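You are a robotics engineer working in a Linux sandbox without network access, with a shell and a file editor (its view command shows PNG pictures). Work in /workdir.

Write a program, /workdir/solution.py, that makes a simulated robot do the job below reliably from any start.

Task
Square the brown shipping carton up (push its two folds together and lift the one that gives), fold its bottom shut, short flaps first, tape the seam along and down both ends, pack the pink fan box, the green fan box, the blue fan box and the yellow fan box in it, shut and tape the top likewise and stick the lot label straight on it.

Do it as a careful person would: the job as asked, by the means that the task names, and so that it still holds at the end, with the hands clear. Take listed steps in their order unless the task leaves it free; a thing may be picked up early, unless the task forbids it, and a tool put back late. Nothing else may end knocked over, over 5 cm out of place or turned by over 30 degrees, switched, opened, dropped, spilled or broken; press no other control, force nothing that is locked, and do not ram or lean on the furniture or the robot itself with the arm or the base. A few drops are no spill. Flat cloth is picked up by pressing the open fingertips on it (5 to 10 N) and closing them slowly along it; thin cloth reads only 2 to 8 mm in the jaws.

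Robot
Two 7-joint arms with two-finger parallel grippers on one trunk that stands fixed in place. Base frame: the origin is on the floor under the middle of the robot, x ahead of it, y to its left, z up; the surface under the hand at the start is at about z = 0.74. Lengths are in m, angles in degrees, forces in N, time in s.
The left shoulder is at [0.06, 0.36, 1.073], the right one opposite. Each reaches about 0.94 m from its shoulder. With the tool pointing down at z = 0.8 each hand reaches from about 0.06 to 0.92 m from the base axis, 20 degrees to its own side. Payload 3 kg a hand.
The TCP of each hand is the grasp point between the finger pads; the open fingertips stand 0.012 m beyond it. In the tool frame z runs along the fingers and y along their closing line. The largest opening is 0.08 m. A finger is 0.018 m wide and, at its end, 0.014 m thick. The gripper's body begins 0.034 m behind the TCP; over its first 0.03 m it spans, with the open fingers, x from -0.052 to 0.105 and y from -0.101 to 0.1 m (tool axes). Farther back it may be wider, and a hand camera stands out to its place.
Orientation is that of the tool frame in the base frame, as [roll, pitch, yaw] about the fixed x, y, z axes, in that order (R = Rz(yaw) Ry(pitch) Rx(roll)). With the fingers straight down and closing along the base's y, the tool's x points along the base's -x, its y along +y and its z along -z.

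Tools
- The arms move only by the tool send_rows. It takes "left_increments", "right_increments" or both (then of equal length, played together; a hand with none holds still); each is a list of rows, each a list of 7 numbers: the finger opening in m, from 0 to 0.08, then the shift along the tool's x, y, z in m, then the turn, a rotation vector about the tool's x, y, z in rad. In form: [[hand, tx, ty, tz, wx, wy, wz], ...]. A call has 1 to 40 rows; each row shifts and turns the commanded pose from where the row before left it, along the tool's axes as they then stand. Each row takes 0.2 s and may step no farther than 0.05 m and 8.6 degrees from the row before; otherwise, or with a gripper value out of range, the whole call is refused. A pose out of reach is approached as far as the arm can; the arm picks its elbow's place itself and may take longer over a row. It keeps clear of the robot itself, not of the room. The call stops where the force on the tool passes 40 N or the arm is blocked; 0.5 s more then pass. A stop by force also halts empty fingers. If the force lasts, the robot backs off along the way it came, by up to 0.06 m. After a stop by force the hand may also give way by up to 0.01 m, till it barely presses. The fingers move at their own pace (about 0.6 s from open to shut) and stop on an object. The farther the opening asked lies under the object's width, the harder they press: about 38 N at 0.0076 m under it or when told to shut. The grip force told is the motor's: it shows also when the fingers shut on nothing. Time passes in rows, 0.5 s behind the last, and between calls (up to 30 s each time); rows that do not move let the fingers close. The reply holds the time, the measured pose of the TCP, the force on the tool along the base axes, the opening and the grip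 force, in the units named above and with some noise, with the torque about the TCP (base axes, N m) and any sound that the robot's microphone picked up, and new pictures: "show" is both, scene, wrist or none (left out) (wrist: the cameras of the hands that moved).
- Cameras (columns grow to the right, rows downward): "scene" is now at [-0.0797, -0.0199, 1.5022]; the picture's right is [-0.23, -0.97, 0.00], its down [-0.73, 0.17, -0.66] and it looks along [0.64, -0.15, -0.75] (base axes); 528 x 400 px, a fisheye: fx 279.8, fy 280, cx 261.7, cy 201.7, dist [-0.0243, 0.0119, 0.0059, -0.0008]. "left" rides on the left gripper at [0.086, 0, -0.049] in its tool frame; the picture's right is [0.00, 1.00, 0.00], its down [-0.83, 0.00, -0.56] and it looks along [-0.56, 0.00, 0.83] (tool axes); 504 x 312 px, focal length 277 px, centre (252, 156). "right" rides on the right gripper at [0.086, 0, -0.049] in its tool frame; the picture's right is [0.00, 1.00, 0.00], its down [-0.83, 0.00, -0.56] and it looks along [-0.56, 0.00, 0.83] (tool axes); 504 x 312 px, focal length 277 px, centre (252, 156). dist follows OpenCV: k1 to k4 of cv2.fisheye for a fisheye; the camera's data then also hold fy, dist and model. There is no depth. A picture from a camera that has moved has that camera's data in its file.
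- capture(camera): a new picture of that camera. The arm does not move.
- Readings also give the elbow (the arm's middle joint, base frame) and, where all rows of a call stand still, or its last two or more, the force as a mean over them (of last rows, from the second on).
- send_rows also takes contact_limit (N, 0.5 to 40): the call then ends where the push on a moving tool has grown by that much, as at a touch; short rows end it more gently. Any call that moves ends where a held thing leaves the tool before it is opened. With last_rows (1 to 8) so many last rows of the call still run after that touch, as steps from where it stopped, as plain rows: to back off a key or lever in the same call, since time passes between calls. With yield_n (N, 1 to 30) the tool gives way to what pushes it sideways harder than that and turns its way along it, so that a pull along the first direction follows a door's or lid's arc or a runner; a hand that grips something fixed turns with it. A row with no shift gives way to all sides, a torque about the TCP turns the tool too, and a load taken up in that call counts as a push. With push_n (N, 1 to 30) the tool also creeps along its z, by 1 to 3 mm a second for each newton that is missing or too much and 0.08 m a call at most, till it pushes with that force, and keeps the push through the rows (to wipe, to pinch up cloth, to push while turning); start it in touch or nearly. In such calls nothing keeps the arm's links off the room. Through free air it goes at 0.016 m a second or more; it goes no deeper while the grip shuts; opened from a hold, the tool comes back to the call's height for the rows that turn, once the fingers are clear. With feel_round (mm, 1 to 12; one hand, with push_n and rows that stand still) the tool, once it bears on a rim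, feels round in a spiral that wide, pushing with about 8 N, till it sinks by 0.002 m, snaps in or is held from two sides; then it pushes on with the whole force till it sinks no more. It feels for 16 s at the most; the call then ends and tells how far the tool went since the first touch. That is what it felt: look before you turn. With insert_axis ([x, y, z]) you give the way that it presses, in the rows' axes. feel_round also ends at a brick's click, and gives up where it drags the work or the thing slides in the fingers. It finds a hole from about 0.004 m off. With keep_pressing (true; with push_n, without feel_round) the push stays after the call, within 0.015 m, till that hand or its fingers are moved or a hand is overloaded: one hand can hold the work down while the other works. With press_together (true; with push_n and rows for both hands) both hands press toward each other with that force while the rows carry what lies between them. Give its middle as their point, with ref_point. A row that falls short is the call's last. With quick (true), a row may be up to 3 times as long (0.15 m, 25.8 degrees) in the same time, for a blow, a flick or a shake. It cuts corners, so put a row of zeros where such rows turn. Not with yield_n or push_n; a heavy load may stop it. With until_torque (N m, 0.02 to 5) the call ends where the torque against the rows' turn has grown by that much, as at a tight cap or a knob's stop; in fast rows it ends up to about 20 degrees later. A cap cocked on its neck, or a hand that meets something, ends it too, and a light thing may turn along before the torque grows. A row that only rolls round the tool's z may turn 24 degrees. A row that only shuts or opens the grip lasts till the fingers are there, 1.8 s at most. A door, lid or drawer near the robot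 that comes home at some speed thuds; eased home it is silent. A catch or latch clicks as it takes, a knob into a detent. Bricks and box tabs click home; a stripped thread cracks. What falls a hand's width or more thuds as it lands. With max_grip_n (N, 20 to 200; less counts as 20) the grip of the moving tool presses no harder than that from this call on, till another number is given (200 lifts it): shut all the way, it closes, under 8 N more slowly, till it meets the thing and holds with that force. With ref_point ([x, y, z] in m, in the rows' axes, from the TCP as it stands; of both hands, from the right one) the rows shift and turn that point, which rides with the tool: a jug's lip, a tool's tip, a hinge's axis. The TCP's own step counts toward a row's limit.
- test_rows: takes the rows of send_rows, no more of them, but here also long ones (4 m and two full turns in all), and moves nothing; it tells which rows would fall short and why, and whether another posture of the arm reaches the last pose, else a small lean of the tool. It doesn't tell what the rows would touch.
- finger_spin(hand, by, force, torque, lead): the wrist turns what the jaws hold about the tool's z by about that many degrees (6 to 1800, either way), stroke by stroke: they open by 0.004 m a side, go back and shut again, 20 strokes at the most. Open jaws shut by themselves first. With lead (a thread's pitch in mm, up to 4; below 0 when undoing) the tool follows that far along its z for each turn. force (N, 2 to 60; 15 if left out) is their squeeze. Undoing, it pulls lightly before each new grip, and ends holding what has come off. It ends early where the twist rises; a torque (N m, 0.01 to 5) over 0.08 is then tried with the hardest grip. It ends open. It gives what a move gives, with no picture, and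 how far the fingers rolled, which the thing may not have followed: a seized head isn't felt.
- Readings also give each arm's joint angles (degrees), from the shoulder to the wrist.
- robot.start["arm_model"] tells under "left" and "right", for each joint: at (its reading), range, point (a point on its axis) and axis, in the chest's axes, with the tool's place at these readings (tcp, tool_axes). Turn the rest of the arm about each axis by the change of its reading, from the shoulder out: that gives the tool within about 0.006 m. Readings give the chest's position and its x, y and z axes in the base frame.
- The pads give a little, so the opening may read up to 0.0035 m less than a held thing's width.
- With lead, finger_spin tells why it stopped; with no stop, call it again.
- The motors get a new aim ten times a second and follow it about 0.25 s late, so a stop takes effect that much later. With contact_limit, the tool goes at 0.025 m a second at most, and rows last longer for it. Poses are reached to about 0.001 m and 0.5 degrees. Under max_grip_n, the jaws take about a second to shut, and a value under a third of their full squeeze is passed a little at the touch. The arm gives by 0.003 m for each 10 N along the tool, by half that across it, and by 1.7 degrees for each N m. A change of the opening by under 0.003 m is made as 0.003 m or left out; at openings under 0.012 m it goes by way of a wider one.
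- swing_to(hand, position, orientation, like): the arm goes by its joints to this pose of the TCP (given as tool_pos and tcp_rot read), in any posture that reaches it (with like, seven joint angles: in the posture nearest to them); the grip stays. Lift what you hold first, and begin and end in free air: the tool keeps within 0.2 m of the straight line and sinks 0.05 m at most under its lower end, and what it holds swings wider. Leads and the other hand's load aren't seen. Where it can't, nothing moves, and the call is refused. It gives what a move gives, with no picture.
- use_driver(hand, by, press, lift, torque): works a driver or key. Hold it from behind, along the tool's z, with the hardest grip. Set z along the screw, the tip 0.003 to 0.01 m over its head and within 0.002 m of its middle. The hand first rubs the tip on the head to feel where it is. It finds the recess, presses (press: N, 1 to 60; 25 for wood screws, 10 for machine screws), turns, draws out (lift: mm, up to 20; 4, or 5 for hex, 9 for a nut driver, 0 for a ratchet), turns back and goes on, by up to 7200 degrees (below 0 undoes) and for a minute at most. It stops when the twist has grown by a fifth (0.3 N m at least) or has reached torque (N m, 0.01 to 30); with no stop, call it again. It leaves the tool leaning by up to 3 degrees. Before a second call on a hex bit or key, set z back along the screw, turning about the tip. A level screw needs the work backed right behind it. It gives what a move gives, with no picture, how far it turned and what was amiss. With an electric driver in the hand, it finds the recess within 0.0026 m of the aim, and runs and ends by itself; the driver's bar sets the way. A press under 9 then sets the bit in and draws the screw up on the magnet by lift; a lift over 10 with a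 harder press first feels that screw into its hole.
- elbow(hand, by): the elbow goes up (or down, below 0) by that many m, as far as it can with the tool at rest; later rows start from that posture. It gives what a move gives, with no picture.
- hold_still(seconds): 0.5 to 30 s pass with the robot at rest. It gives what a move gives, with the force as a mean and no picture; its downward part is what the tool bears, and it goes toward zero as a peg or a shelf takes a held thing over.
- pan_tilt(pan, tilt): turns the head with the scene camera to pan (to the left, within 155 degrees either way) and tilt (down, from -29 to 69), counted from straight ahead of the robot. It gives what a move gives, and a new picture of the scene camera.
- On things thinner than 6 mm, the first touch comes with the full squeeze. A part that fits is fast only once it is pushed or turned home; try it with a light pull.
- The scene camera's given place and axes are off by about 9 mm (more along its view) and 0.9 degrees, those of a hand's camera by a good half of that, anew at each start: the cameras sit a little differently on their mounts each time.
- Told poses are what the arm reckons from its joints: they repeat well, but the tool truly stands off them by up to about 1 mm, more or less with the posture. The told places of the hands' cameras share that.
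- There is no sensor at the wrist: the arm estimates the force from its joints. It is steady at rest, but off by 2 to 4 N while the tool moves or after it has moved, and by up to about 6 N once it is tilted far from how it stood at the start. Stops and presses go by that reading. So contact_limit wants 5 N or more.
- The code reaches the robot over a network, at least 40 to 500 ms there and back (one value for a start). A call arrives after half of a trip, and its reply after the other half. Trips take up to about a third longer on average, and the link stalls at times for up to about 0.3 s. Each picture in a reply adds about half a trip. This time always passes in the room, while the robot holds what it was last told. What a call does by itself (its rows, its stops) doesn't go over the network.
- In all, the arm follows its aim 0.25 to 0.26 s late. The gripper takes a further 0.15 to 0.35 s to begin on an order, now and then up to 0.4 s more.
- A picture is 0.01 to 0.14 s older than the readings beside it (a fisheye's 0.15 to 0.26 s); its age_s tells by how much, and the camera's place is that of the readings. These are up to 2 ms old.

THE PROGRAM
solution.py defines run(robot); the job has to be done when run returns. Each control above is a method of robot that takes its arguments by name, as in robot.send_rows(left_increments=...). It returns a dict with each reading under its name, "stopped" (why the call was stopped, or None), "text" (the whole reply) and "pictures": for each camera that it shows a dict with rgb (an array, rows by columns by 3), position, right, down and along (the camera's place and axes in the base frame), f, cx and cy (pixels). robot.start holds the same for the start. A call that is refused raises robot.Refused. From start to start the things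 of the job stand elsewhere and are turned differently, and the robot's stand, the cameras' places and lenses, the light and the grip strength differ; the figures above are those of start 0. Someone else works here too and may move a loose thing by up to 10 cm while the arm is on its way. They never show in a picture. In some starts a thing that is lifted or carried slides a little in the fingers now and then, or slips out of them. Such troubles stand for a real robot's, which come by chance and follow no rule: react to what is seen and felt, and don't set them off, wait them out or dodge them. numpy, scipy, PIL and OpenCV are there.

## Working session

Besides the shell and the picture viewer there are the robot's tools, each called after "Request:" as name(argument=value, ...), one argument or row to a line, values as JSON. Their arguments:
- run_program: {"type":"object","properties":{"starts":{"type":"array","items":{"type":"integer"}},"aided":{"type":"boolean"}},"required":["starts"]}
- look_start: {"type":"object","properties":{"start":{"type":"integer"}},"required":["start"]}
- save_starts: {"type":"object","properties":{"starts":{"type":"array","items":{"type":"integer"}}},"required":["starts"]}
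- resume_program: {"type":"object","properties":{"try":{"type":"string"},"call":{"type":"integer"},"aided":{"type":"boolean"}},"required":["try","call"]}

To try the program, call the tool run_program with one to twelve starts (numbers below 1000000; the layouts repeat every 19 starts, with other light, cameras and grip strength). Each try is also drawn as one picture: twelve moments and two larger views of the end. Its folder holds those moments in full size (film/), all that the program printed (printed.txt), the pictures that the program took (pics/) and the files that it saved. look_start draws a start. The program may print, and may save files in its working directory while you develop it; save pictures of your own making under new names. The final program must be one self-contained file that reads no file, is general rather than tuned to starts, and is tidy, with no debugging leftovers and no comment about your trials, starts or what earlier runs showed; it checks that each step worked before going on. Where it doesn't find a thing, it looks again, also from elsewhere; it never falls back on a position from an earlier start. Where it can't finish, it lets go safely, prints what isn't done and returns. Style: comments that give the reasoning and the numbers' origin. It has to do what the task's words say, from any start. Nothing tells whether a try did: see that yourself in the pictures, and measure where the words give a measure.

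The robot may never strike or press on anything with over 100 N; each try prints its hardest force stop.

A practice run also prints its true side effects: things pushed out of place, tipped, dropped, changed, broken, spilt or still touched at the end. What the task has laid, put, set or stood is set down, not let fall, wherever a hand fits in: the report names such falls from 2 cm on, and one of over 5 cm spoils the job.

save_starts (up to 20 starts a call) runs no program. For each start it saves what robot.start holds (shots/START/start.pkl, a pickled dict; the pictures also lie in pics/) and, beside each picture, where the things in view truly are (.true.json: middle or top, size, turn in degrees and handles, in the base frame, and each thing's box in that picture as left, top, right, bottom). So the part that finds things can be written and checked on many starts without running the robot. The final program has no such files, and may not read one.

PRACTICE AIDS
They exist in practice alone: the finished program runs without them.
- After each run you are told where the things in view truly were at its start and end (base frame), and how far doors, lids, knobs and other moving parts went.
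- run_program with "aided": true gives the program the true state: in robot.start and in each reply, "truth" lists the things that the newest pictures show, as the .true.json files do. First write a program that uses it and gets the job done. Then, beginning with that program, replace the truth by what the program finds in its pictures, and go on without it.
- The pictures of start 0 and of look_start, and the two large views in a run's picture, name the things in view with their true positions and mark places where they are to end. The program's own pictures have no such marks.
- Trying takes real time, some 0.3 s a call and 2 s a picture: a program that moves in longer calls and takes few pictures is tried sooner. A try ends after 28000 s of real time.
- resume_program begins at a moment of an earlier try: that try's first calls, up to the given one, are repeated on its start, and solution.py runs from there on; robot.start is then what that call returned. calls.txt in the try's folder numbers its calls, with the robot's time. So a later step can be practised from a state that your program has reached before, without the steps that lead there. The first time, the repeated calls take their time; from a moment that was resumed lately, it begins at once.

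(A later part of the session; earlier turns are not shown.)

View /workdir/v/m0.png

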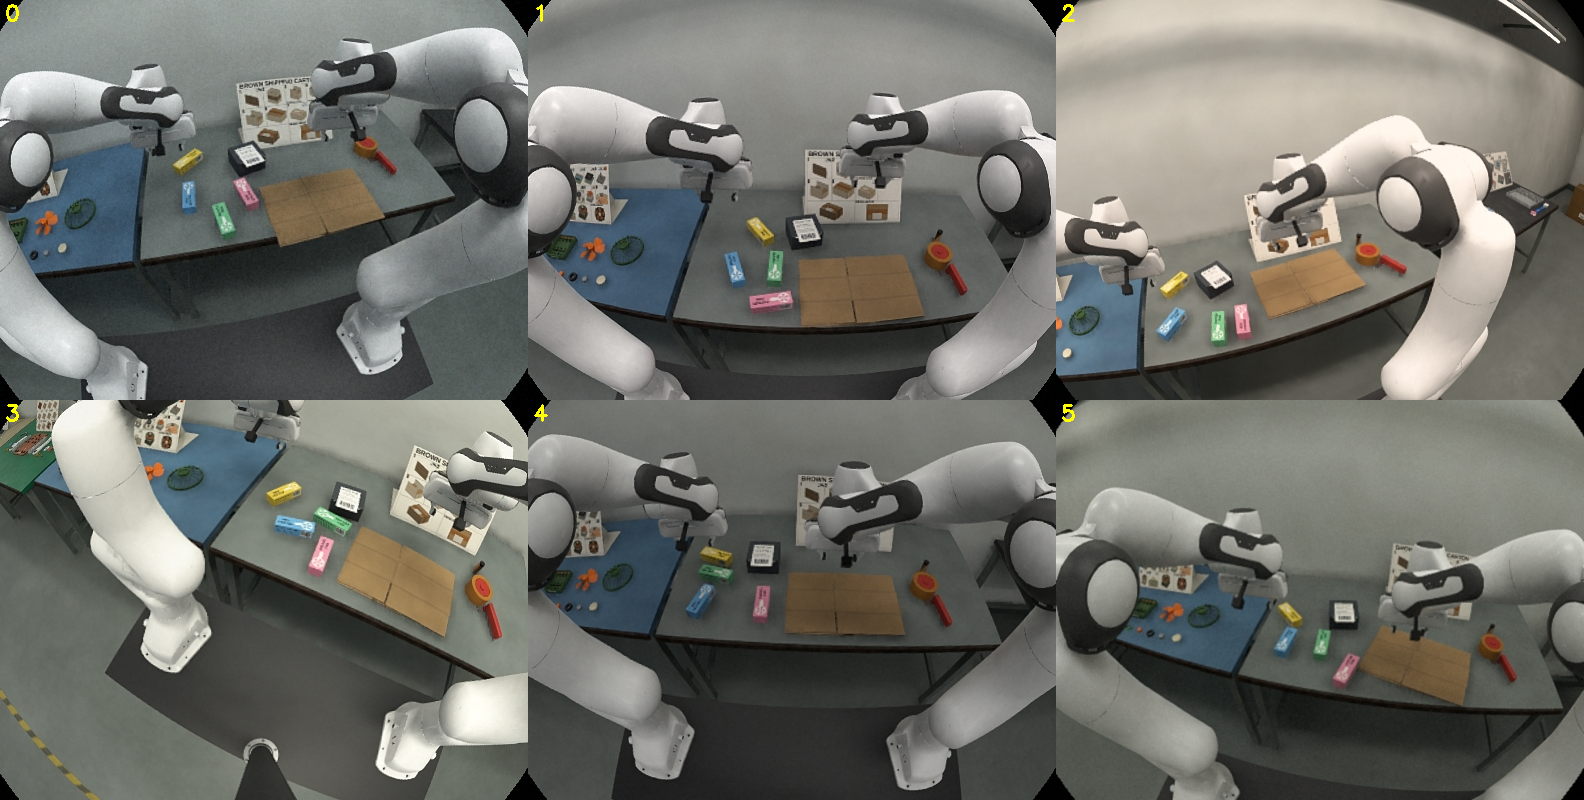

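View /workdir/v/m1.png

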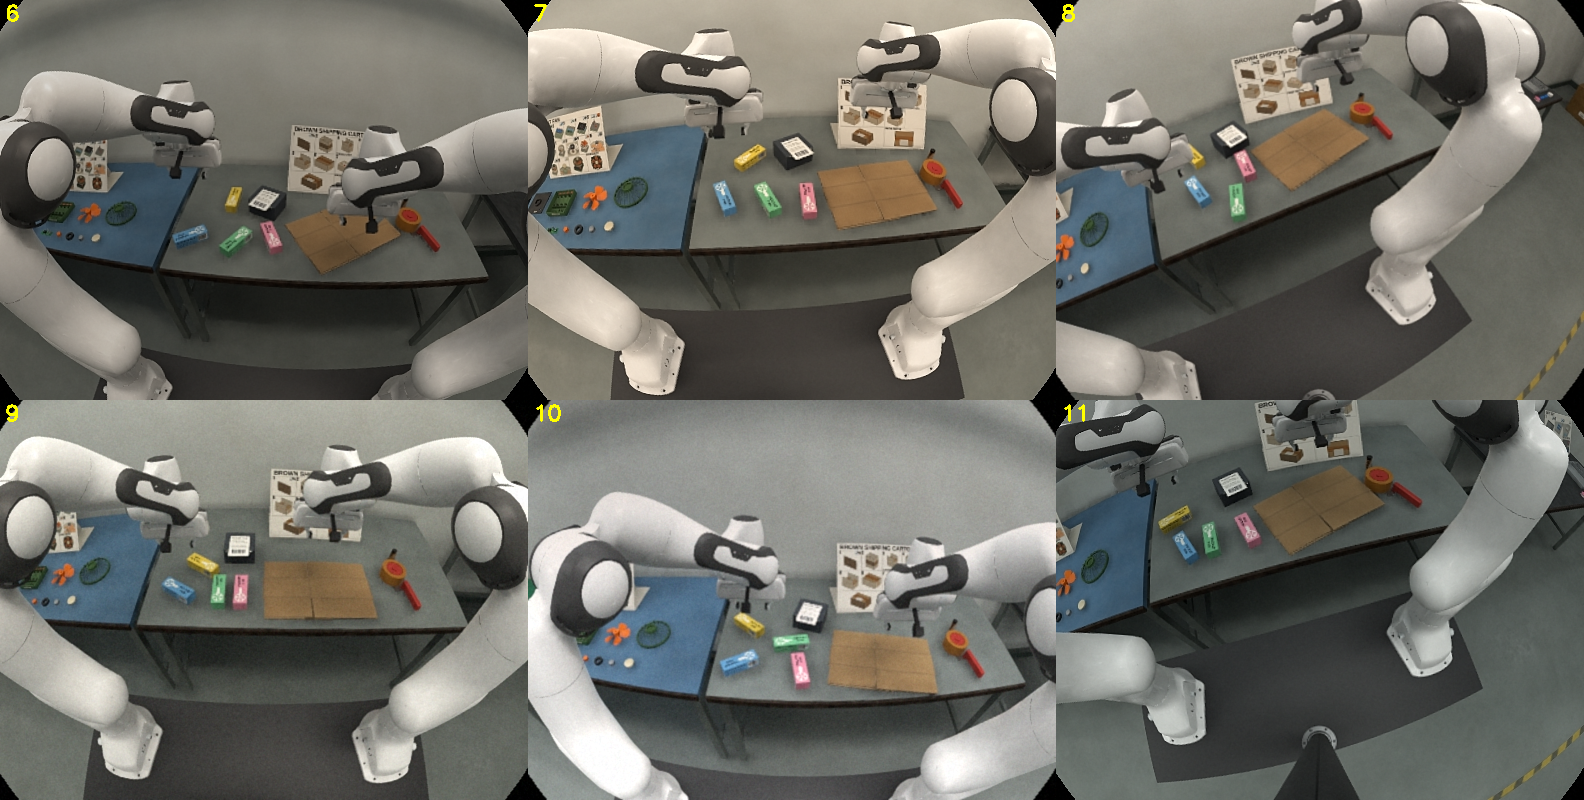

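View /workdir/v/m2.png

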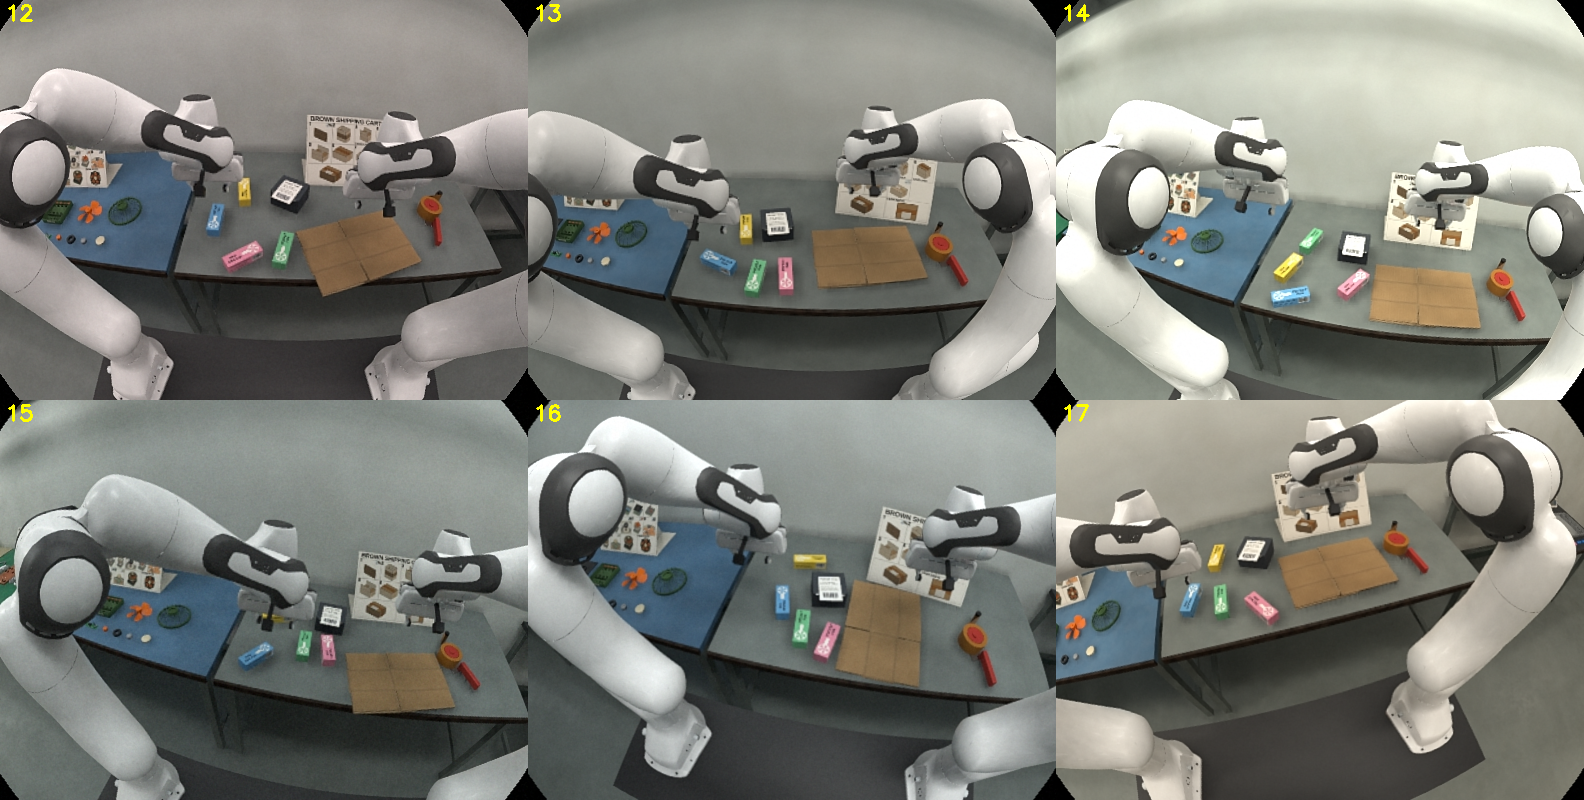

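```bash
cd /workdir; for s in 4 16 8; do python3 - <<E
import json
T={}
for c in ['scene','left','right']:
    for t in json.load(open(f'shots/$s/pics/000_{c}.true.json'))['things']: T[t['name']]=t
print($s)
for n,t in T.items():
    if 'carton' in n or 'gun' in n:
        t.pop('box',None); print(t)
E
done
```

```text
4
{'name': 'brown shipping carton', 'centre': [0.545, -0.085, 0.742], 'size': [0.24, 0.101, 0.004], 'yaw': -90.0, 'tilt': 0, 'foot_top_z': [0.74, 0.743]}
{'name': 'brown shipping carton inside', 'top': [0.5, -0.085, 0.828], 'size': [0.228, 0.158], 'yaw': -90.0}
{'name': 'brown shipping carton left wall', 'centre': [0.545, -0.05, 0.749], 'moves': 'turns', 'axis': [-1.0, 0.0, 0.0], 'pivot': [0.545, -0.135, 0.75], 'now': 2.0, 'shut_open': [90.0, 0.0]}
{'name': 'brown shipping carton left bottom flap', 'centre': [0.455, -0.05, 0.749], 'handles': [[0.42, -0.077, 0.75]], 'moves': 'turns', 'axis': [0.0, -1.0, 0.03], 'pivot': [0.498, -0.05, 0.749], 'now': 0.0, 'shut_open': [90.0, 0.0]}
{'name': 'brown shipping carton front bottom flap', 'centre': [0.451, -0.085, 0.742], 'handles': [[0.416, -0.046, 0.742]], 'moves': 'turns', 'axis': [0.0, 1.0, 0.0], 'pivot': [0.494, -0.085, 0.742], 'now': 0.0, 'shut_open': [90.0, 0.0]}
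{'name': 'brown shipping carton left top flap', 'centre': [0.635, -0.05, 0.749], 'handles': [[0.67, -0.05, 0.749]], 'moves': 'turns', 'axis': [0.0, 1.0, -0.03], 'pivot': [0.592, -0.05, 0.749], 'now': 0.0, 'shut_open': [90.0, 0.0]}
{'name': 'brown shipping carton back wall', 'centre': [0.545, -0.255, 0.752], 'moves': 'turns', 'axis': [-1.0, 0.0, 0.0], 'pivot': [0.545, -0.375, 0.75], 'now': 178.0, 'shut_open': [90.0, 0.0]}
{'name': 'brown shipping carton front top flap', 'centre': [0.639, -0.085, 0.742], 'handles': [[0.674, -0.085, 0.742]], 'moves': 'turns', 'axis': [0.0, -1.0, 0.0], 'pivot': [0.596, -0.085, 0.742], 'now': 0.0, 'shut_open': [90.0, 0.0]}
{'name': 'brown shipping carton back bottom flap', 'centre': [0.451, -0.255, 0.752], 'handles': [[0.417, -0.294, 0.752]], 'moves': 'turns', 'axis': [0.0, -1.0, 0.0], 'pivot': [0.494, -0.255, 0.752], 'now': 0.0, 'shut_open': [90.0, 0.0]}
{'name': 'brown shipping carton back top flap', 'centre': [0.639, -0.255, 0.752], 'handles': [[0.674, -0.255, 0.752]], 'moves': 'turns', 'axis': [0.0, 1.0, 0.0], 'pivot': [0.596, -0.255, 0.752], 'now': 0.0, 'shut_open': [90.0, 0.0]}
16
{'name': 'brown shipping carton inside', 'top': [0.451, -0.217, 0.828], 'size': [0.228, 0.158], 'yaw': -4.0}
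{'name': 'brown shipping carton back bottom flap', 'centre': [0.617, -0.278, 0.752], 'handles': [[0.653, -0.316, 0.752]], 'moves': 'turns', 'axis': [1.0, -0.07, 0.0], 'pivot': [0.62, -0.235, 0.752], 'now': 0.0, 'shut_open': [90.0, 0.0]}
{'name': 'brown shipping carton front bottom flap', 'centre': [0.448, -0.266, 0.742], 'handles': [[0.406, -0.298, 0.742]], 'moves': 'turns', 'axis': [-1.0, 0.07, 0.0], 'pivot': [0.451, -0.223, 0.742], 'now': 0.0, 'shut_open': [90.0, 0.0]}
{'name': 'brown shipping carton left bottom flap', 'centre': [0.413, -0.26, 0.749], 'handles': [[0.438, -0.297, 0.75]], 'moves': 'turns', 'axis': [1.0, -0.07, 0.03], 'pivot': [0.416, -0.217, 0.749], 'now': 0.0, 'shut_open': [90.0, 0.0]}
{'name': 'brown shipping carton back wall', 'centre': [0.624, -0.185, 0.752], 'moves': 'turns', 'axis': [-0.07, -1.0, 0.0], 'pivot': [0.743, -0.193, 0.75], 'now': 178.0, 'shut_open': [90.0, 0.0]}
{'name': 'brown shipping carton left wall', 'centre': [0.419, -0.17, 0.749], 'moves': 'turns', 'axis': [-0.07, -1.0, 0.0], 'pivot': [0.504, -0.176, 0.75], 'now': 2.0, 'shut_open': [90.0, 0.0]}
{'name': 'brown shipping carton back top flap', 'centre': [0.63, -0.091, 0.752], 'handles': [[0.633, -0.056, 0.752]], 'moves': 'turns', 'axis': [-1.0, 0.07, 0.0], 'pivot': [0.627, -0.134, 0.752], 'now': 0.0, 'shut_open': [90.0, 0.0]}
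{'name': 'brown shipping carton front top flap', 'centre': [0.461, -0.079, 0.742], 'handles': [[0.463, -0.044, 0.742]], 'moves': 'turns', 'axis': [1.0, -0.07, 0.0], 'pivot': [0.458, -0.122, 0.742], 'now': 0.0, 'shut_open': [90.0, 0.0]}
{'name': 'brown shipping carton left top flap', 'centre': [0.426, -0.081, 0.749], 'handles': [[0.428, -0.046, 0.749]], 'moves': 'turns', 'axis': [-1.0, 0.07, -0.03], 'pivot': [0.422, -0.124, 0.749], 'now': 0.0, 'shut_open': [90.0, 0.0]}
{'name': 'red tape gun', 'centre': [0.5, -0.541, 0.769], 'size': [0.307, 0.125, 0.058], 'yaw': 9.0, 'tilt': 0, 'foot_top_z': [0.74, 0.798], 'handles': [[0.41, -0.572, 0.769]]}
8
{'name': 'brown shipping carton', 'centre': [0.637, -0.301, 0.742], 'size': [0.24, 0.101, 0.004], 'yaw': -75.0, 'tilt': 0, 'foot_top_z': [0.74, 0.743]}
{'name': 'brown shipping carton inside', 'top': [0.594, -0.313, 0.828], 'size': [0.228, 0.158], 'yaw': -75.0}
{'name': 'brown shipping carton back bottom flap', 'centre': [0.589, -0.489, 0.752], 'handles': [[0.565, -0.536, 0.752]], 'moves': 'turns', 'axis': [0.25, -0.97, 0.0], 'pivot': [0.631, -0.479, 0.752], 'now': 0.0, 'shut_open': [90.0, 0.0]}
{'name': 'brown shipping carton front bottom flap', 'centre': [0.546, -0.325, 0.742], 'handles': [[0.503, -0.296, 0.742]], 'moves': 'turns', 'axis': [-0.25, 0.97, 0.0], 'pivot': [0.588, -0.314, 0.742], 'now': 0.0, 'shut_open': [90.0, 0.0]}
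{'name': 'brown shipping carton left bottom flap', 'centre': [0.541, -0.29, 0.749], 'handles': [[0.514, -0.325, 0.75]], 'moves': 'turns', 'axis': [0.25, -0.97, 0.03], 'pivot': [0.583, -0.279, 0.749], 'now': 0.0, 'shut_open': [90.0, 0.0]}
{'name': 'brown shipping carton back wall', 'centre': [0.68, -0.466, 0.752], 'moves': 'turns', 'axis': [-0.97, -0.25, 0.0], 'pivot': [0.71, -0.582, 0.75], 'now': 178.0, 'shut_open': [90.0, 0.0]}
{'name': 'brown shipping carton left wall', 'centre': [0.628, -0.267, 0.749], 'moves': 'turns', 'axis': [-0.97, -0.25, 0.0], 'pivot': [0.649, -0.35, 0.75], 'now': 2.0, 'shut_open': [90.0, 0.0]}
{'name': 'brown shipping carton back top flap', 'centre': [0.77, -0.442, 0.752], 'handles': [[0.804, -0.434, 0.752]], 'moves': 'turns', 'axis': [-0.25, 0.97, 0.0], 'pivot': [0.729, -0.453, 0.752], 'now': 0.0, 'shut_open': [90.0, 0.0]}
{'name': 'brown shipping carton front top flap', 'centre': [0.728, -0.278, 0.742], 'handles': [[0.761, -0.269, 0.742]], 'moves': 'turns', 'axis': [0.25, -0.97, 0.0], 'pivot': [0.686, -0.289, 0.742], 'now': 0.0, 'shut_open': [90.0, 0.0]}
{'name': 'brown shipping carton left top flap', 'centre': [0.715, -0.245, 0.749], 'handles': [[0.749, -0.236, 0.749]], 'moves': 'turns', 'axis': [-0.25, 0.97, -0.03], 'pivot': [0.673, -0.256, 0.749], 'now': 0.0, 'shut_open': [90.0, 0.0]}
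{'name': 'red tape gun', 'centre': [0.686, -0.677, 0.769], 'size': [0.307, 0.125, 0.058], 'yaw': -3.0, 'tilt': 0, 'foot_top_z': [0.74, 0.798], 'handles': [[0.591, -0.69, 0.769]]}
```

```bash
cd /workdir; pip list 2>/dev/null; cat > lib0.py <<'E'
import numpy as np, cv2, math
from scipy.spatial.transform import Rotation as Rot, Slerp
np.set_printoptions(precision=4, suppress=True, linewidth=200)
def unit(v):
    v=np.asarray(v,float); return v/np.linalg.norm(v)
def frame(z,y=None,x=None):
    z=unit(z)
    if y is not None:
        y=np.asarray(y,float); y=unit(y-z*(y@z)); x=np.cross(y,z)
    else:
        x=np.asarray(x,float); x=unit(x-z*(x@z)); y=np.cross(z,x)
    return np.column_stack([x,y,z])
def rot(axis,deg): return Rot.from_rotvec(unit(axis)*math.radians(deg)).as_matrix()
DOWN=frame([0,0,-1],[0,1,0])
CAMP=np.array([0.086,0,-0.049]); CAMR=np.array([[0,1,0],[-0.8275,0,-0.5615],[-0.5615,0,0.8275]]).T
def cam_pose(eye,target,up=(0,0,1)):
    a=unit(np.asarray(target,float)-eye); d=-np.asarray(up,float); d=unit(d-a*(d@a)); r=np.cross(d,a)
    R=np.column_stack([r,d,a])@CAMR.T
    R=Rot.from_matrix(R).as_matrix()
    return np.asarray(eye,float)-R@CAMP,R
class Bot:
    def __init__(s,robot):
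        s.r=robot; s.last=dict(robot.start); s.cmd={}; s.open={}
        for h in('left','right'):
            s.cmd[h]=s.pose(h); s.open[h]=min(0.08,s.last[h+'_opening'])
    def pose(s,h):
        return np.array(s.last[h+'_tool_pos']),Rot.from_euler('xyz',s.last[h+'_tcp_rot'],degrees=True).as_matrix()
    def call(s,name,**k):
        r=getattr(s.r,name)(**k); s.last.update(r); return r
    def move(s,left=None,right=None,step=0.04,ang=7.5,**kw):
        """each: list of waypoints (p,R,opening); both lists of same length are played together"""
        W={h:w for h,w in(('left',left),('right',right)) if w is not None}
        for h in W:
            if isinstance(W[h],tuple): W[h]=[W[h]]
        n=max(len(w) for w in W.values())
        cur={h:s.cmd[h] for h in W}; rows={h:[] for h in W}; op=dict(s.open)
        for i in range(n):
            seg={}; m=1
            for h,w in W.items():
                p,R,o=(list(w[min(i,len(w)-1)])+[None,None])[:3]
                p=cur[h][0] if p is None else np.asarray(p,float); R=cur[h][1] if R is None else R
                if o is not None: op[h]=o
                rv=Rot.from_matrix(cur[h][1].T@R).as_rotvec()
                seg[h]=(p,R,rv)
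                m=max(m,math.ceil(np.linalg.norm(p-cur[h][0])/step-1e-6),math.ceil(np.degrees(np.linalg.norm(rv))/ang-1e-6))
            for h,(p,R,rv) in seg.items():
                p0,R0=cur[h]
                for k in range(m):
                    Rk=R0@Rot.from_rotvec(rv*k/m).as_matrix()
                    rows[h].append([float(op[h])]+[float(v) for v in Rk.T@(p-p0)/m]+[float(v) for v in rv/m])
                cur[h]=(p,R)
        N=len(next(iter(rows.values())))
        for a in range(0,N,40):
            r=s.call('send_rows',**{h+'_increments':rows[h][a:a+40] for h in W},**kw)
            if r['stopped']:
                print('STOP',r['stopped'])
                for h in W: s.cmd[h]=s.pose(h); s.open[h]=op[h]
                return r
        for h in W: s.cmd[h]=cur[h]; s.open[h]=op[h]
        return r
    def swing(s,h,p,R,**k):
        r=s.call('swing_to',hand=h,position=[float(v) for v in p],orientation=[float(v) for v in Rot.from_matrix(R).as_euler('xyz',degrees=True)],**k)
        s.cmd[h]=s.pose(h); return r
    def snap(s,c,name=None):
        r=s.call('capture',camera=c)
        if name: cv2.imwrite(name+'.png',r['pictures'][c]['rgb'][:,:,::-1])
        return r
    def show(s,tag=''):
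        L=s.last
        print(tag,'t',L['clock'],*[f"| {h[0]} {L[h+'_tool_pos']} {L[h+'_tcp_rot']} F{L[h+'_contact_force']} o{L[h+'_opening']} g{L[h+'_finger_force']}" for h in('left','right')])
def truth(r):
    t=r.get('truth')
    if isinstance(t,dict): t=t.get('things',t)
    return {x['name']:x for x in (t or [])}
E
cat > e1.py <<'E'
def run(robot):
    b=Bot(robot)
    print(robot.start.get('truth'))
    # leaflet
    b.move(left=([0.45,0.35,1.1],DOWN))
    for eye,tg in (([0.60,-0.254,1.02],[0.894,-0.254,0.873]),([0.70,-0.16,1.02],[0.894,-0.16,0.92]),([0.70,-0.35,1.02],[0.894,-0.35,0.92]),([0.68,-0.35,0.96],[0.86,-0.35,0.82]),([0.68,-0.16,0.96],[0.86,-0.16,0.82])):
        p,R=cam_pose(np.array(eye),tg,up=(0,0,-1))
        print(p,R)
        r=b.move(right=(p,R)); b.show(); print(r['text'])
        b.snap('right')
    b.move(right=([0.6,-0.55,1.0],DOWN)); r=b.snap('right'); print(r.get('truth'))
    b.move(right=([0.55,-0.55,0.9],DOWN)); b.snap('right')
    b.move(right=([0.62,-0.55,0.87],DOWN)); b.snap('right')
    b.snap('scene')
E
cat lib0.py e1.py > solution.py
```

```text
(no output)
```

Request:
run_program(
  starts=[1],
  aided=true,
)

```text
start 1: the program ran to its end; ended at 18 s after 18 calls; force stops 0; side effects: none; picture: runs/003_start1/film.png
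truly, at the start (base frame, m): brown shipping carton middle [0.462, -0.144, 0.742], turned -88.0 degrees; pink fan box middle [0.398, 0.064, 0.759], turned 102.0 degrees; brown shipping carton inside top [0.417, -0.145, 0.828], turned -88.0 degrees; green fan box middle [0.539, 0.058, 0.759], turned -1.0 degrees; blue fan box middle [0.525, 0.198, 0.759], turned 21.0 degrees; yellow fan box middle [0.72, 0.128, 0.759], turned -143.0 degrees; lot label middle [0.678, -0.048, 0.815], turned -76.0 degrees; brown shipping carton back top flap middle [0.561, -0.31, 0.752], turned to 0.0 degrees (shut 90.0, open 0.0); brown shipping carton front top flap middle [0.555, -0.141, 0.742], turned to 0.0 degrees (shut 90.0, open 0.0); brown shipping carton left top flap middle [0.55, -0.106, 0.749], turned to 0.0 degrees (shut 90.0, open 0.0); label feeder middle [0.703, -0.042, 0.777], turned -76.0 degrees; leaflet middle [0.894, -0.254, 0.873], turned -88.0 degrees; brown shipping carton back wall middle [0.467, -0.313, 0.752], turned to 178.0 degrees (shut 90.0, open 0.0); brown shipping carton left wall middle [0.461, -0.108, 0.749], turned to 2.0 degrees (shut 90.0, open 0.0); brown shipping carton back bottom flap middle [0.373, -0.316, 0.752], turned to 0.0 degrees (shut 90.0, open 0.0); brown shipping carton front bottom flap middle [0.368, -0.146, 0.742], turned to 0.0 degrees (shut 90.0, open 0.0)
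truly, at the end (base frame, m): brown shipping carton middle [0.462, -0.144, 0.742], turned -88.0 degrees; pink fan box middle [0.398, 0.064, 0.759], turned 102.0 degrees; brown shipping carton inside top [0.417, -0.145, 0.828], turned -88.0 degrees; green fan box middle [0.539, 0.058, 0.759], turned -1.0 degrees; blue fan box middle [0.525, 0.198, 0.759], turned 21.0 degrees; yellow fan box middle [0.72, 0.128, 0.759], turned -143.0 degrees; lot label middle [0.678, -0.048, 0.815], turned -76.0 degrees; red tape gun middle [0.544, -0.579, 0.769], turned 7.0 degrees; brown shipping carton right top flap middle [0.558, -0.346, 0.745], turned to -0.0 degrees (shut 90.0, open 0.0); brown shipping carton back top flap middle [0.561, -0.31, 0.752], turned to 0.0 degrees (shut 90.0, open 0.0); brown shipping carton back wall middle [0.467, -0.313, 0.752], turned to 178.0 degrees (shut 90.0, open 0.0); brown shipping carton back bottom flap middle [0.373, -0.316, 0.752], turned to 0.0 degrees (shut 90.0, open 0.0); leaflet middle [0.894, -0.254, 0.873], turned -88.0 degrees; brown shipping carton front top flap middle [0.555, -0.141, 0.742], turned to 0.0 degrees (shut 90.0, open 0.0)
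truly, parts that move: brown shipping carton back top flap turns from 90 (shut) to 0 (open) degrees: 0 at the start, 0 to 0 on the way, 0 at the end; brown shipping carton front top flap turns from 90 (shut) to 0 (open) degrees: 0 at the start, 0 to 0 on the way, 0 at the end; brown shipping carton left top flap turns from 90 (shut) to 0 (open) degrees: 0 at the start, 0 to 0 on the way, 0 at the end; brown shipping carton back wall turns from 90 (shut) to 0 (open) degrees: 178 at the start, 178 to 178 on the way, 178 at the end; brown shipping carton left wall turns from 90 (shut) to 0 (open) degrees: 2 at the start, 2 to 2 on the way, 2 at the end; brown shipping carton back bottom flap turns from 90 (shut) to 0 (open) degrees: 0 at the start, 0 to 0 on the way, 0 at the end; brown shipping carton front bottom flap turns from 90 (shut) to 0 (open) degrees: 0 at the start, 0 to 0 on the way, 0 at the end; brown shipping carton right top flap turns from 90 (shut) to 0 (open) degrees: -0 at the start, -0 to -0 on the way, -0 at the end
es: [13.9, 34.6, 2.5, 94.0, -11.5, 34.6, 24.3]
right_elbow: [0.299, -0.297, 1.2859]
right joints allow a turn about the tool's z of: [130.0, -260.0]
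chest position: [-0.0, 0.0002, 1.073]
chest axes: [[1.0, 0.0002, 0.0], [-0.0002, 1.0, -0.0002], [0.0, 0.0002, 1.0]]
head pan, tilt: [0.7, 37.5]
[{'name': 'brown shipping carton', 'centre': [0.462, -0.144, 0.742], 'size': [0.24, 0.101, 0.004], 'yaw': -88.0, 'tilt': 0, 'foot_top_z': [0.74, 0.743]}, {'name': 'pink fan box', 'centre': [0.398, 0.064, 0.759], 'size': [0.13, 0.045, 0.038], 'yaw': 102.0, 'tilt': 0, 'foot_top_z': [0.74, 0.778]}, {'name': 'brown shipping carton inside', 'top': [0.417, -0.145, 0.828], 'size': [0.228, 0.158], 'yaw': -88.0}, {'name': 'green fan box', 'centre': [0.539, 0.058, 0.759], 'size': [0.13, 0.045, 0.038], 'yaw': -1.0, 'tilt': 0, 'foot_top_z': [0.74, 0.778]}, {'name': 'blue fan box', 'centre': [0.525, 0.198, 0.759], 'size': [0.13, 0.045, 0.038], 'yaw': 21.0, 'tilt': 0, 'foot_top_z': [0.74, 0.778]}, {'name': 'yellow fan box', 'centre': [0.72, 0.128, 0.759], 'size': [0.13, 0.045, 0.038], 'yaw': -143.0, 'tilt': 0, 'foot_top_z': [0.74, 0.778]}, {'name': 'lot label', 'centre': [0.678, -0.048, 0.815], 'size': [0.076, 0.114, 0.0], 'yaw': -76.0, 'tilt': 0, 'foot_top_z': [0.814, 0.816]}, {'name': 'red tape gun', 'centre': [0.544, -0.579, 0.769], 'size': [0.307, 0.125, 0.058], 'yaw': 7.0, 'tilt': 0, 'foot_top_z': [0.74, 0.798], 'handles': [[0.453, -0.608, 0.769]]}, {'name': 'brown shipping carton right top flap', 'centre': [0.558, -0.346, 0.745], 'handles': [[0.593, -0.345, 0.745]], 'moves': 'turns', 'axis': [0.03, -1.0, 0.03], 'pivot': [0.515, -0.347, 0.745], 'now': -0.0, 'shut_open': [90.0, 0.0]}, {'name': 'brown shipping carton back top flap', 'centre': [0.561, -0.31, 0.752], 'handles': [[0.595, -0.309, 0.752]], 'moves': 'turns', 'axis': [-0.03, 1.0, 0.0], 'pivot': [0.517, -0.312, 0.752], 'now': 0.0, 'shut_open': [90.0, 0.0]}, {'name': 'brown shipping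 carton back wall', 'centre': [0.467, -0.313, 0.752], 'moves': 'turns', 'axis': [-1.0, -0.03, 0.0], 'pivot': [0.471, -0.433, 0.75], 'now': 178.0, 'shut_open': [90.0, 0.0]}, {'name': 'brown shipping carton back bottom flap', 'centre': [0.373, -0.316, 0.752], 'handles': [[0.34, -0.356, 0.752]], 'moves': 'turns', 'axis': [0.03, -1.0, 0.0], 'pivot': [0.416, -0.315, 0.752], 'now': 0.0, 'shut_open': [90.0, 0.0]}, {'name': 'leaflet', 'centre': [0.894, -0.254, 0.873], 'size': [0.42, 0.193, 0.265], 'yaw': -88.0, 'tilt': 0, 'foot_top_z': [0.74, 1.005]}]
```

```bash
cd /workdir; ls runs/003_start1 runs/003_start1/pics; cat runs/003_start1/calls.txt | cut -c1-200; sed -n 2,40p runs/003_start1/printed.txt | cut -c1-250; cat > tile.py <<'E'
import sys,cv2,numpy as np
out=sys.argv[1]; cols=int(sys.argv[2]); sc=float(sys.argv[3]); fs=sys.argv[4:]
ims=[]
for f in fs:
    flip=f.endswith('@')
    f=f.rstrip('@')
    im=cv2.imread(f)
    if flip: im=im[::-1,::-1].copy()
    im=cv2.resize(im,None,fx=sc,fy=sc,interpolation=cv2.INTER_CUBIC if sc>1 else cv2.INTER_AREA)
    cv2.putText(im,f.split('/')[-1][:-4],(3,14),0,0.5,(0,255,255),1)
    ims.append(im)
H=max(i.shape[0] for i in ims);W=max(i.shape[1] for i in ims)
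rows=-(-len(ims)//cols)
M=np.zeros((rows*H,cols*W,3),np.uint8)
for k,i in enumerate(ims): M[k//cols*H:k//cols*H+i.shape[0],k%cols*W:k%cols*W+i.shape[1]]=i
cv2.imwrite(out,M)
E
cd runs/003_start1/pics; F=$(ls *right.png | tail -8 | head -5 | sed 's/$/@/'); python3 /workdir/tile.py /workdir/v/a.png 2 1.8 $F
```

```text
runs/003_start1:
calls.txt
film
film.png
pics
printed.txt
solution.py

runs/003_start1/pics:
000_left.json
000_left.png
000_right.json
000_right.png
000_scene.json
000_scene.png
003_right.json
003_right.png
006_right.json
006_right.png
008_right.json
008_right.png
010_right.json
010_right.png
013_right.json
013_right.png
015_right.json
015_right.png
018_right.json
018_right.png
020_right.json
020_right.png
021_scene.json
021_scene.png
1 1.6 s send_rows
2 3.0 s send_rows
3 3.1 s capture
4 5.3 s send_rows
5 5.4 s capture
6 7.2 s send_rows
7 7.3 s capture
8 8.6 s send_rows
9 8.7 s capture
10 10.5 s send_rows
11 10.6 s capture
12 14.2 s send_rows
13 14.3 s capture
14 16.4 s send_rows
15 16.5 s capture
16 17.5 s send_rows
17 17.6 s capture
18 17.8 s capture
[ 0.699  -0.254   1.0193] [[-0.8723  0.      0.489 ]
 [ 0.      1.      0.    ]
 [-0.489   0.     -0.8723]]
 t 3.0 | l [0.4496, 0.3497, 1.0997] [-180.0, 0.0, 180.0] F[2.5, -0.5, -1.4] o0.08 g0.0 | r [0.6988, -0.2539, 1.02] [179.9, 29.2, 179.8] F[-0.2, 0.6, 0.6] o0.08 g0.1
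clock: 3.0
left_tool_pos: [0.4496, 0.3497, 1.0997]
left_tcp_rot: [-180.0, 0.0, 180.0]
left_contact_force: [2.5, -0.5, -1.4]
left_wrist_torque: [0.1, 0.17, -0.12]
left_opening: 0.08
left_finger_force: 0.0
left_joint angles: [5.4, -29.2, -3.5, 143.4, -1.9, 65.8, 3.1]
left_elbow: [-0.022, 0.3731, 1.389]
right_tool_pos: [0.6988, -0.2539, 1.02]
right_tcp_rot: [179.9, 29.2, 179.8]
right_contact_force: [-0.2, 0.6, 0.6]
right_wrist_torque: [-0.27, -0.13, 0.19]
right_opening: 0.08
right_finger_force: 0.1
right_joint angles: [8.7, 10.6, 0.3, 123.5, -14.8, 17.6, 22.2]
right_elbow: [0.1969, -0.3391, 1.369]
right joints allow a turn about the tool's z of: [150.0, -260.0]
chest position: [-0.0002, -0.0, 1.073]
chest axes: [[1.0, 0.0, 0.0002], [0.0, 1.0, 0.0], [-0.0002, 0.0, 1.0]]
head pan, tilt: [0.7, 37.5]
[ 0.799  -0.16    1.0181] [[-0.8782  0.      0.4783]
 [ 0.      1.      0.    ]
 [-0.4783  0.     -0.8782]]
 t 5.3 | l [0.4496, 0.3495, 1.0997] [-180.0, 0.0, 180.0] F[-0.1, 0.3, -0.2] o0.08 g0.0 | r [0.7989, -0.1617, 1.0191] [-179.9, 28.6, -179.7] F[0.2, 0.4, -1.1] o0.08 g0.0
clock: 5.3
left_tool_pos: [0.4496, 0.3495, 1.0997]
left_tcp_rot: [-180.0, 0.0, 180.0]
left_contact_force: [-0.1, 0.3, -0.2]
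left_wrist_torque: [0.15, -0.07, 0.04]
left_opening: 0.08
left_finger_force: 0.0
left_joint angles: [5.4, -29.3, -3.4, 143.4, -1.8, 65.8, 3.1]
left_elbow: [-0.022, 0.3731, 1.389]
right_tool_pos: [0.7989, -0.1617, 1.0191]
```

View /workdir/v/a.png

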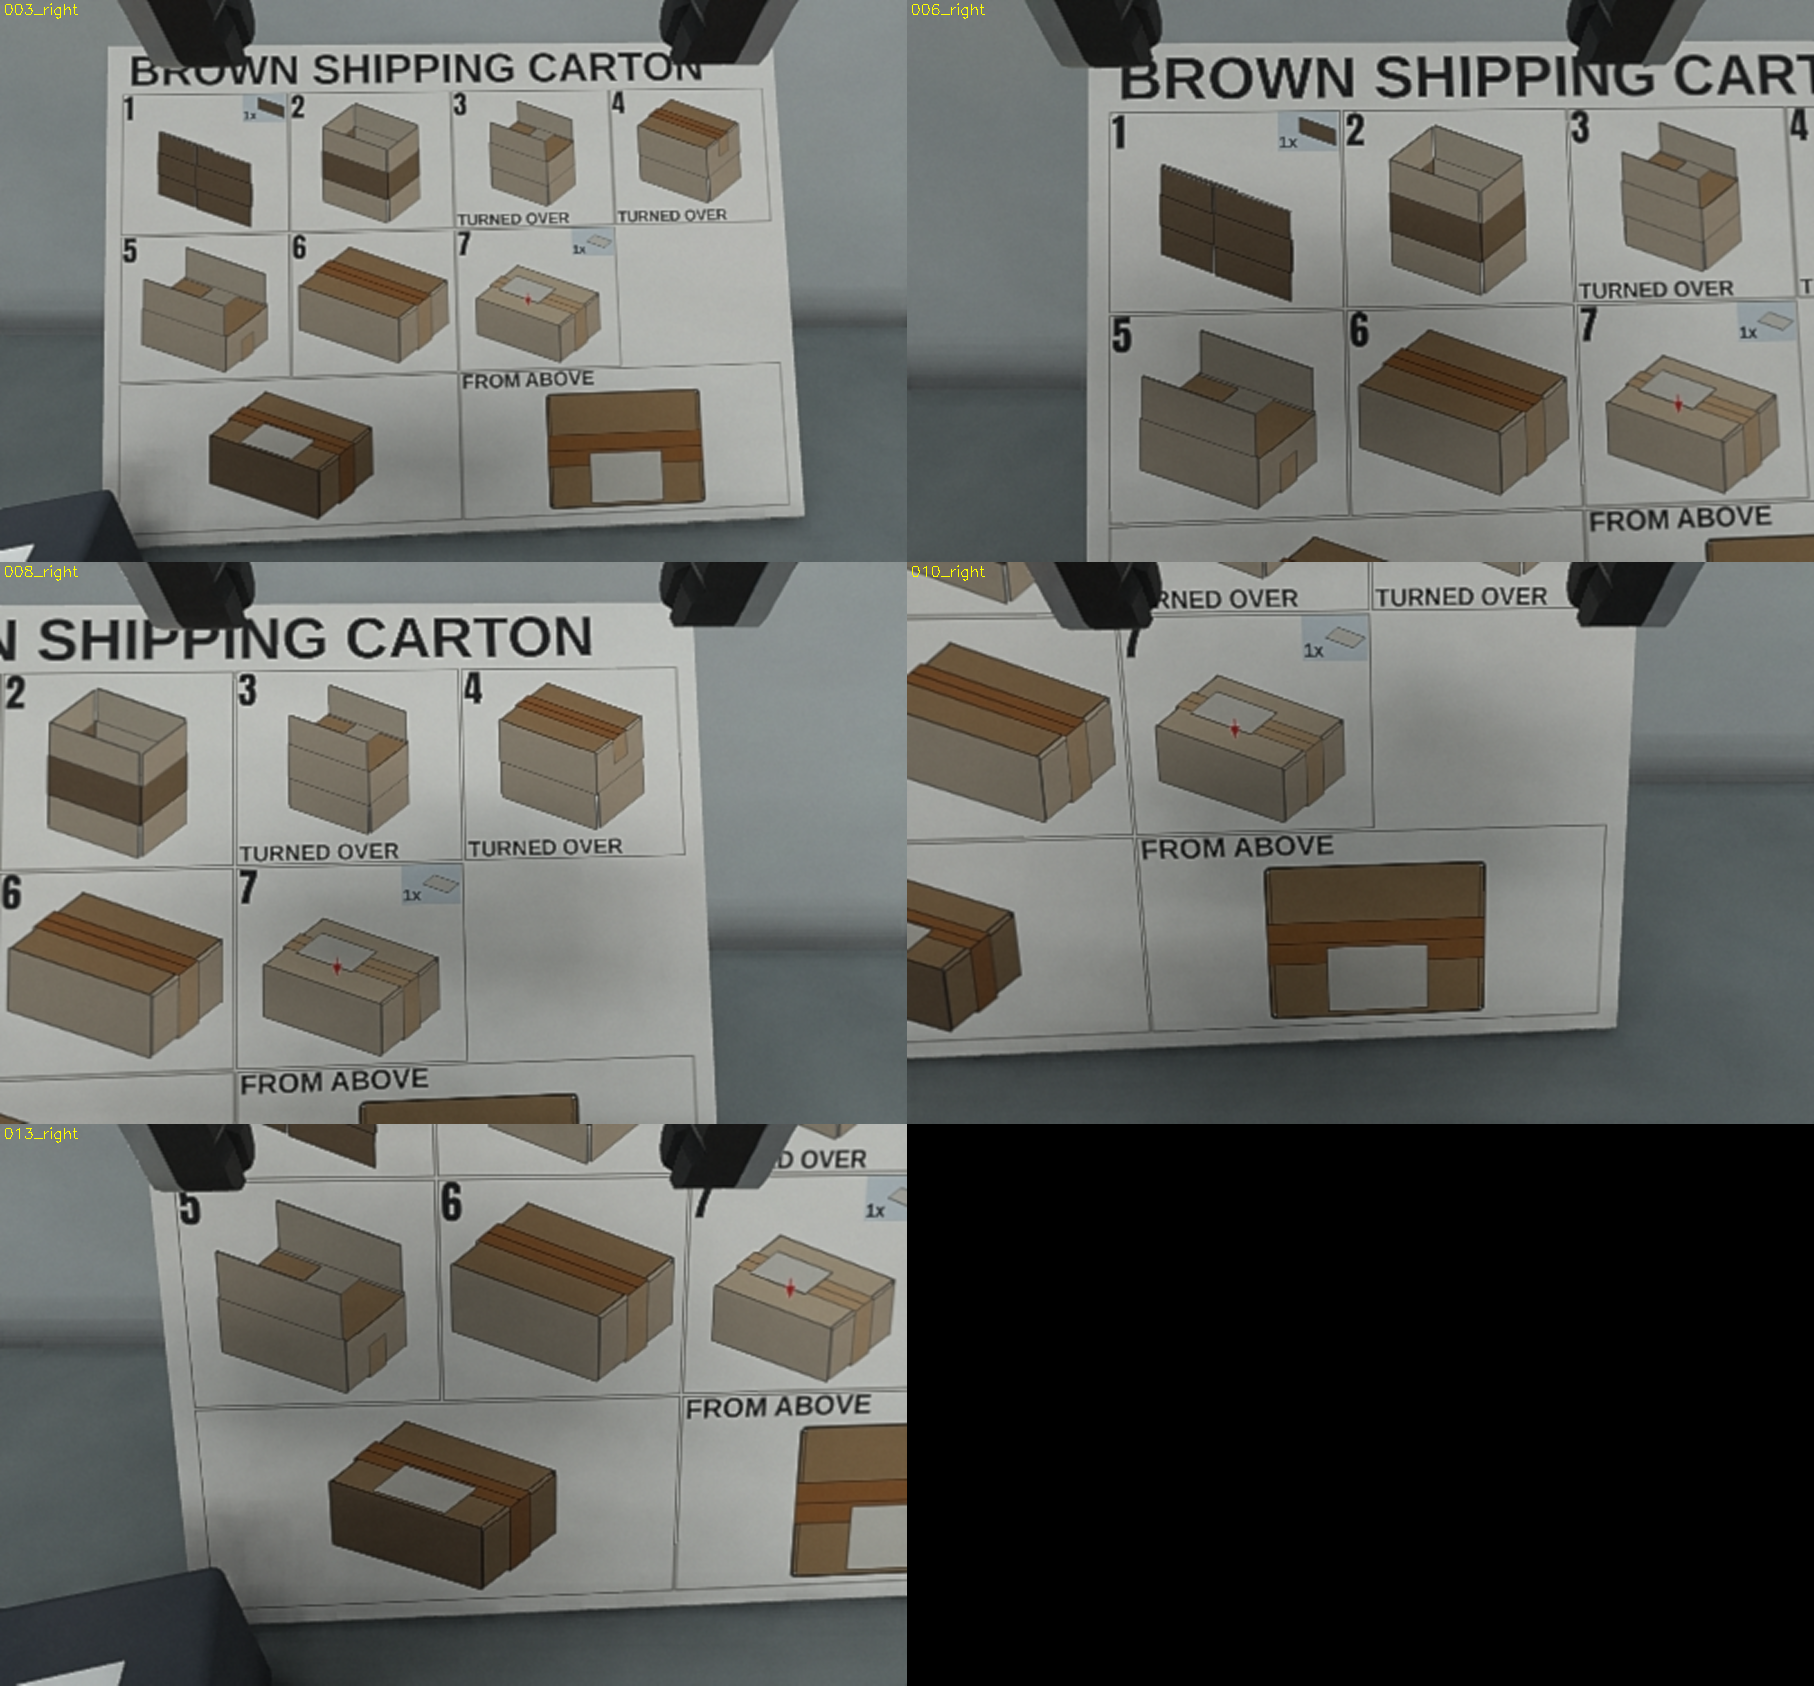

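```bash
cd /workdir/runs/003_start1/pics; python3 /workdir/tile.py /workdir/v/a.png 2 1.8 015_right.png@ 018_right.png@ 020_right.png@ 000_left.png@
```

```text
(no output)
```

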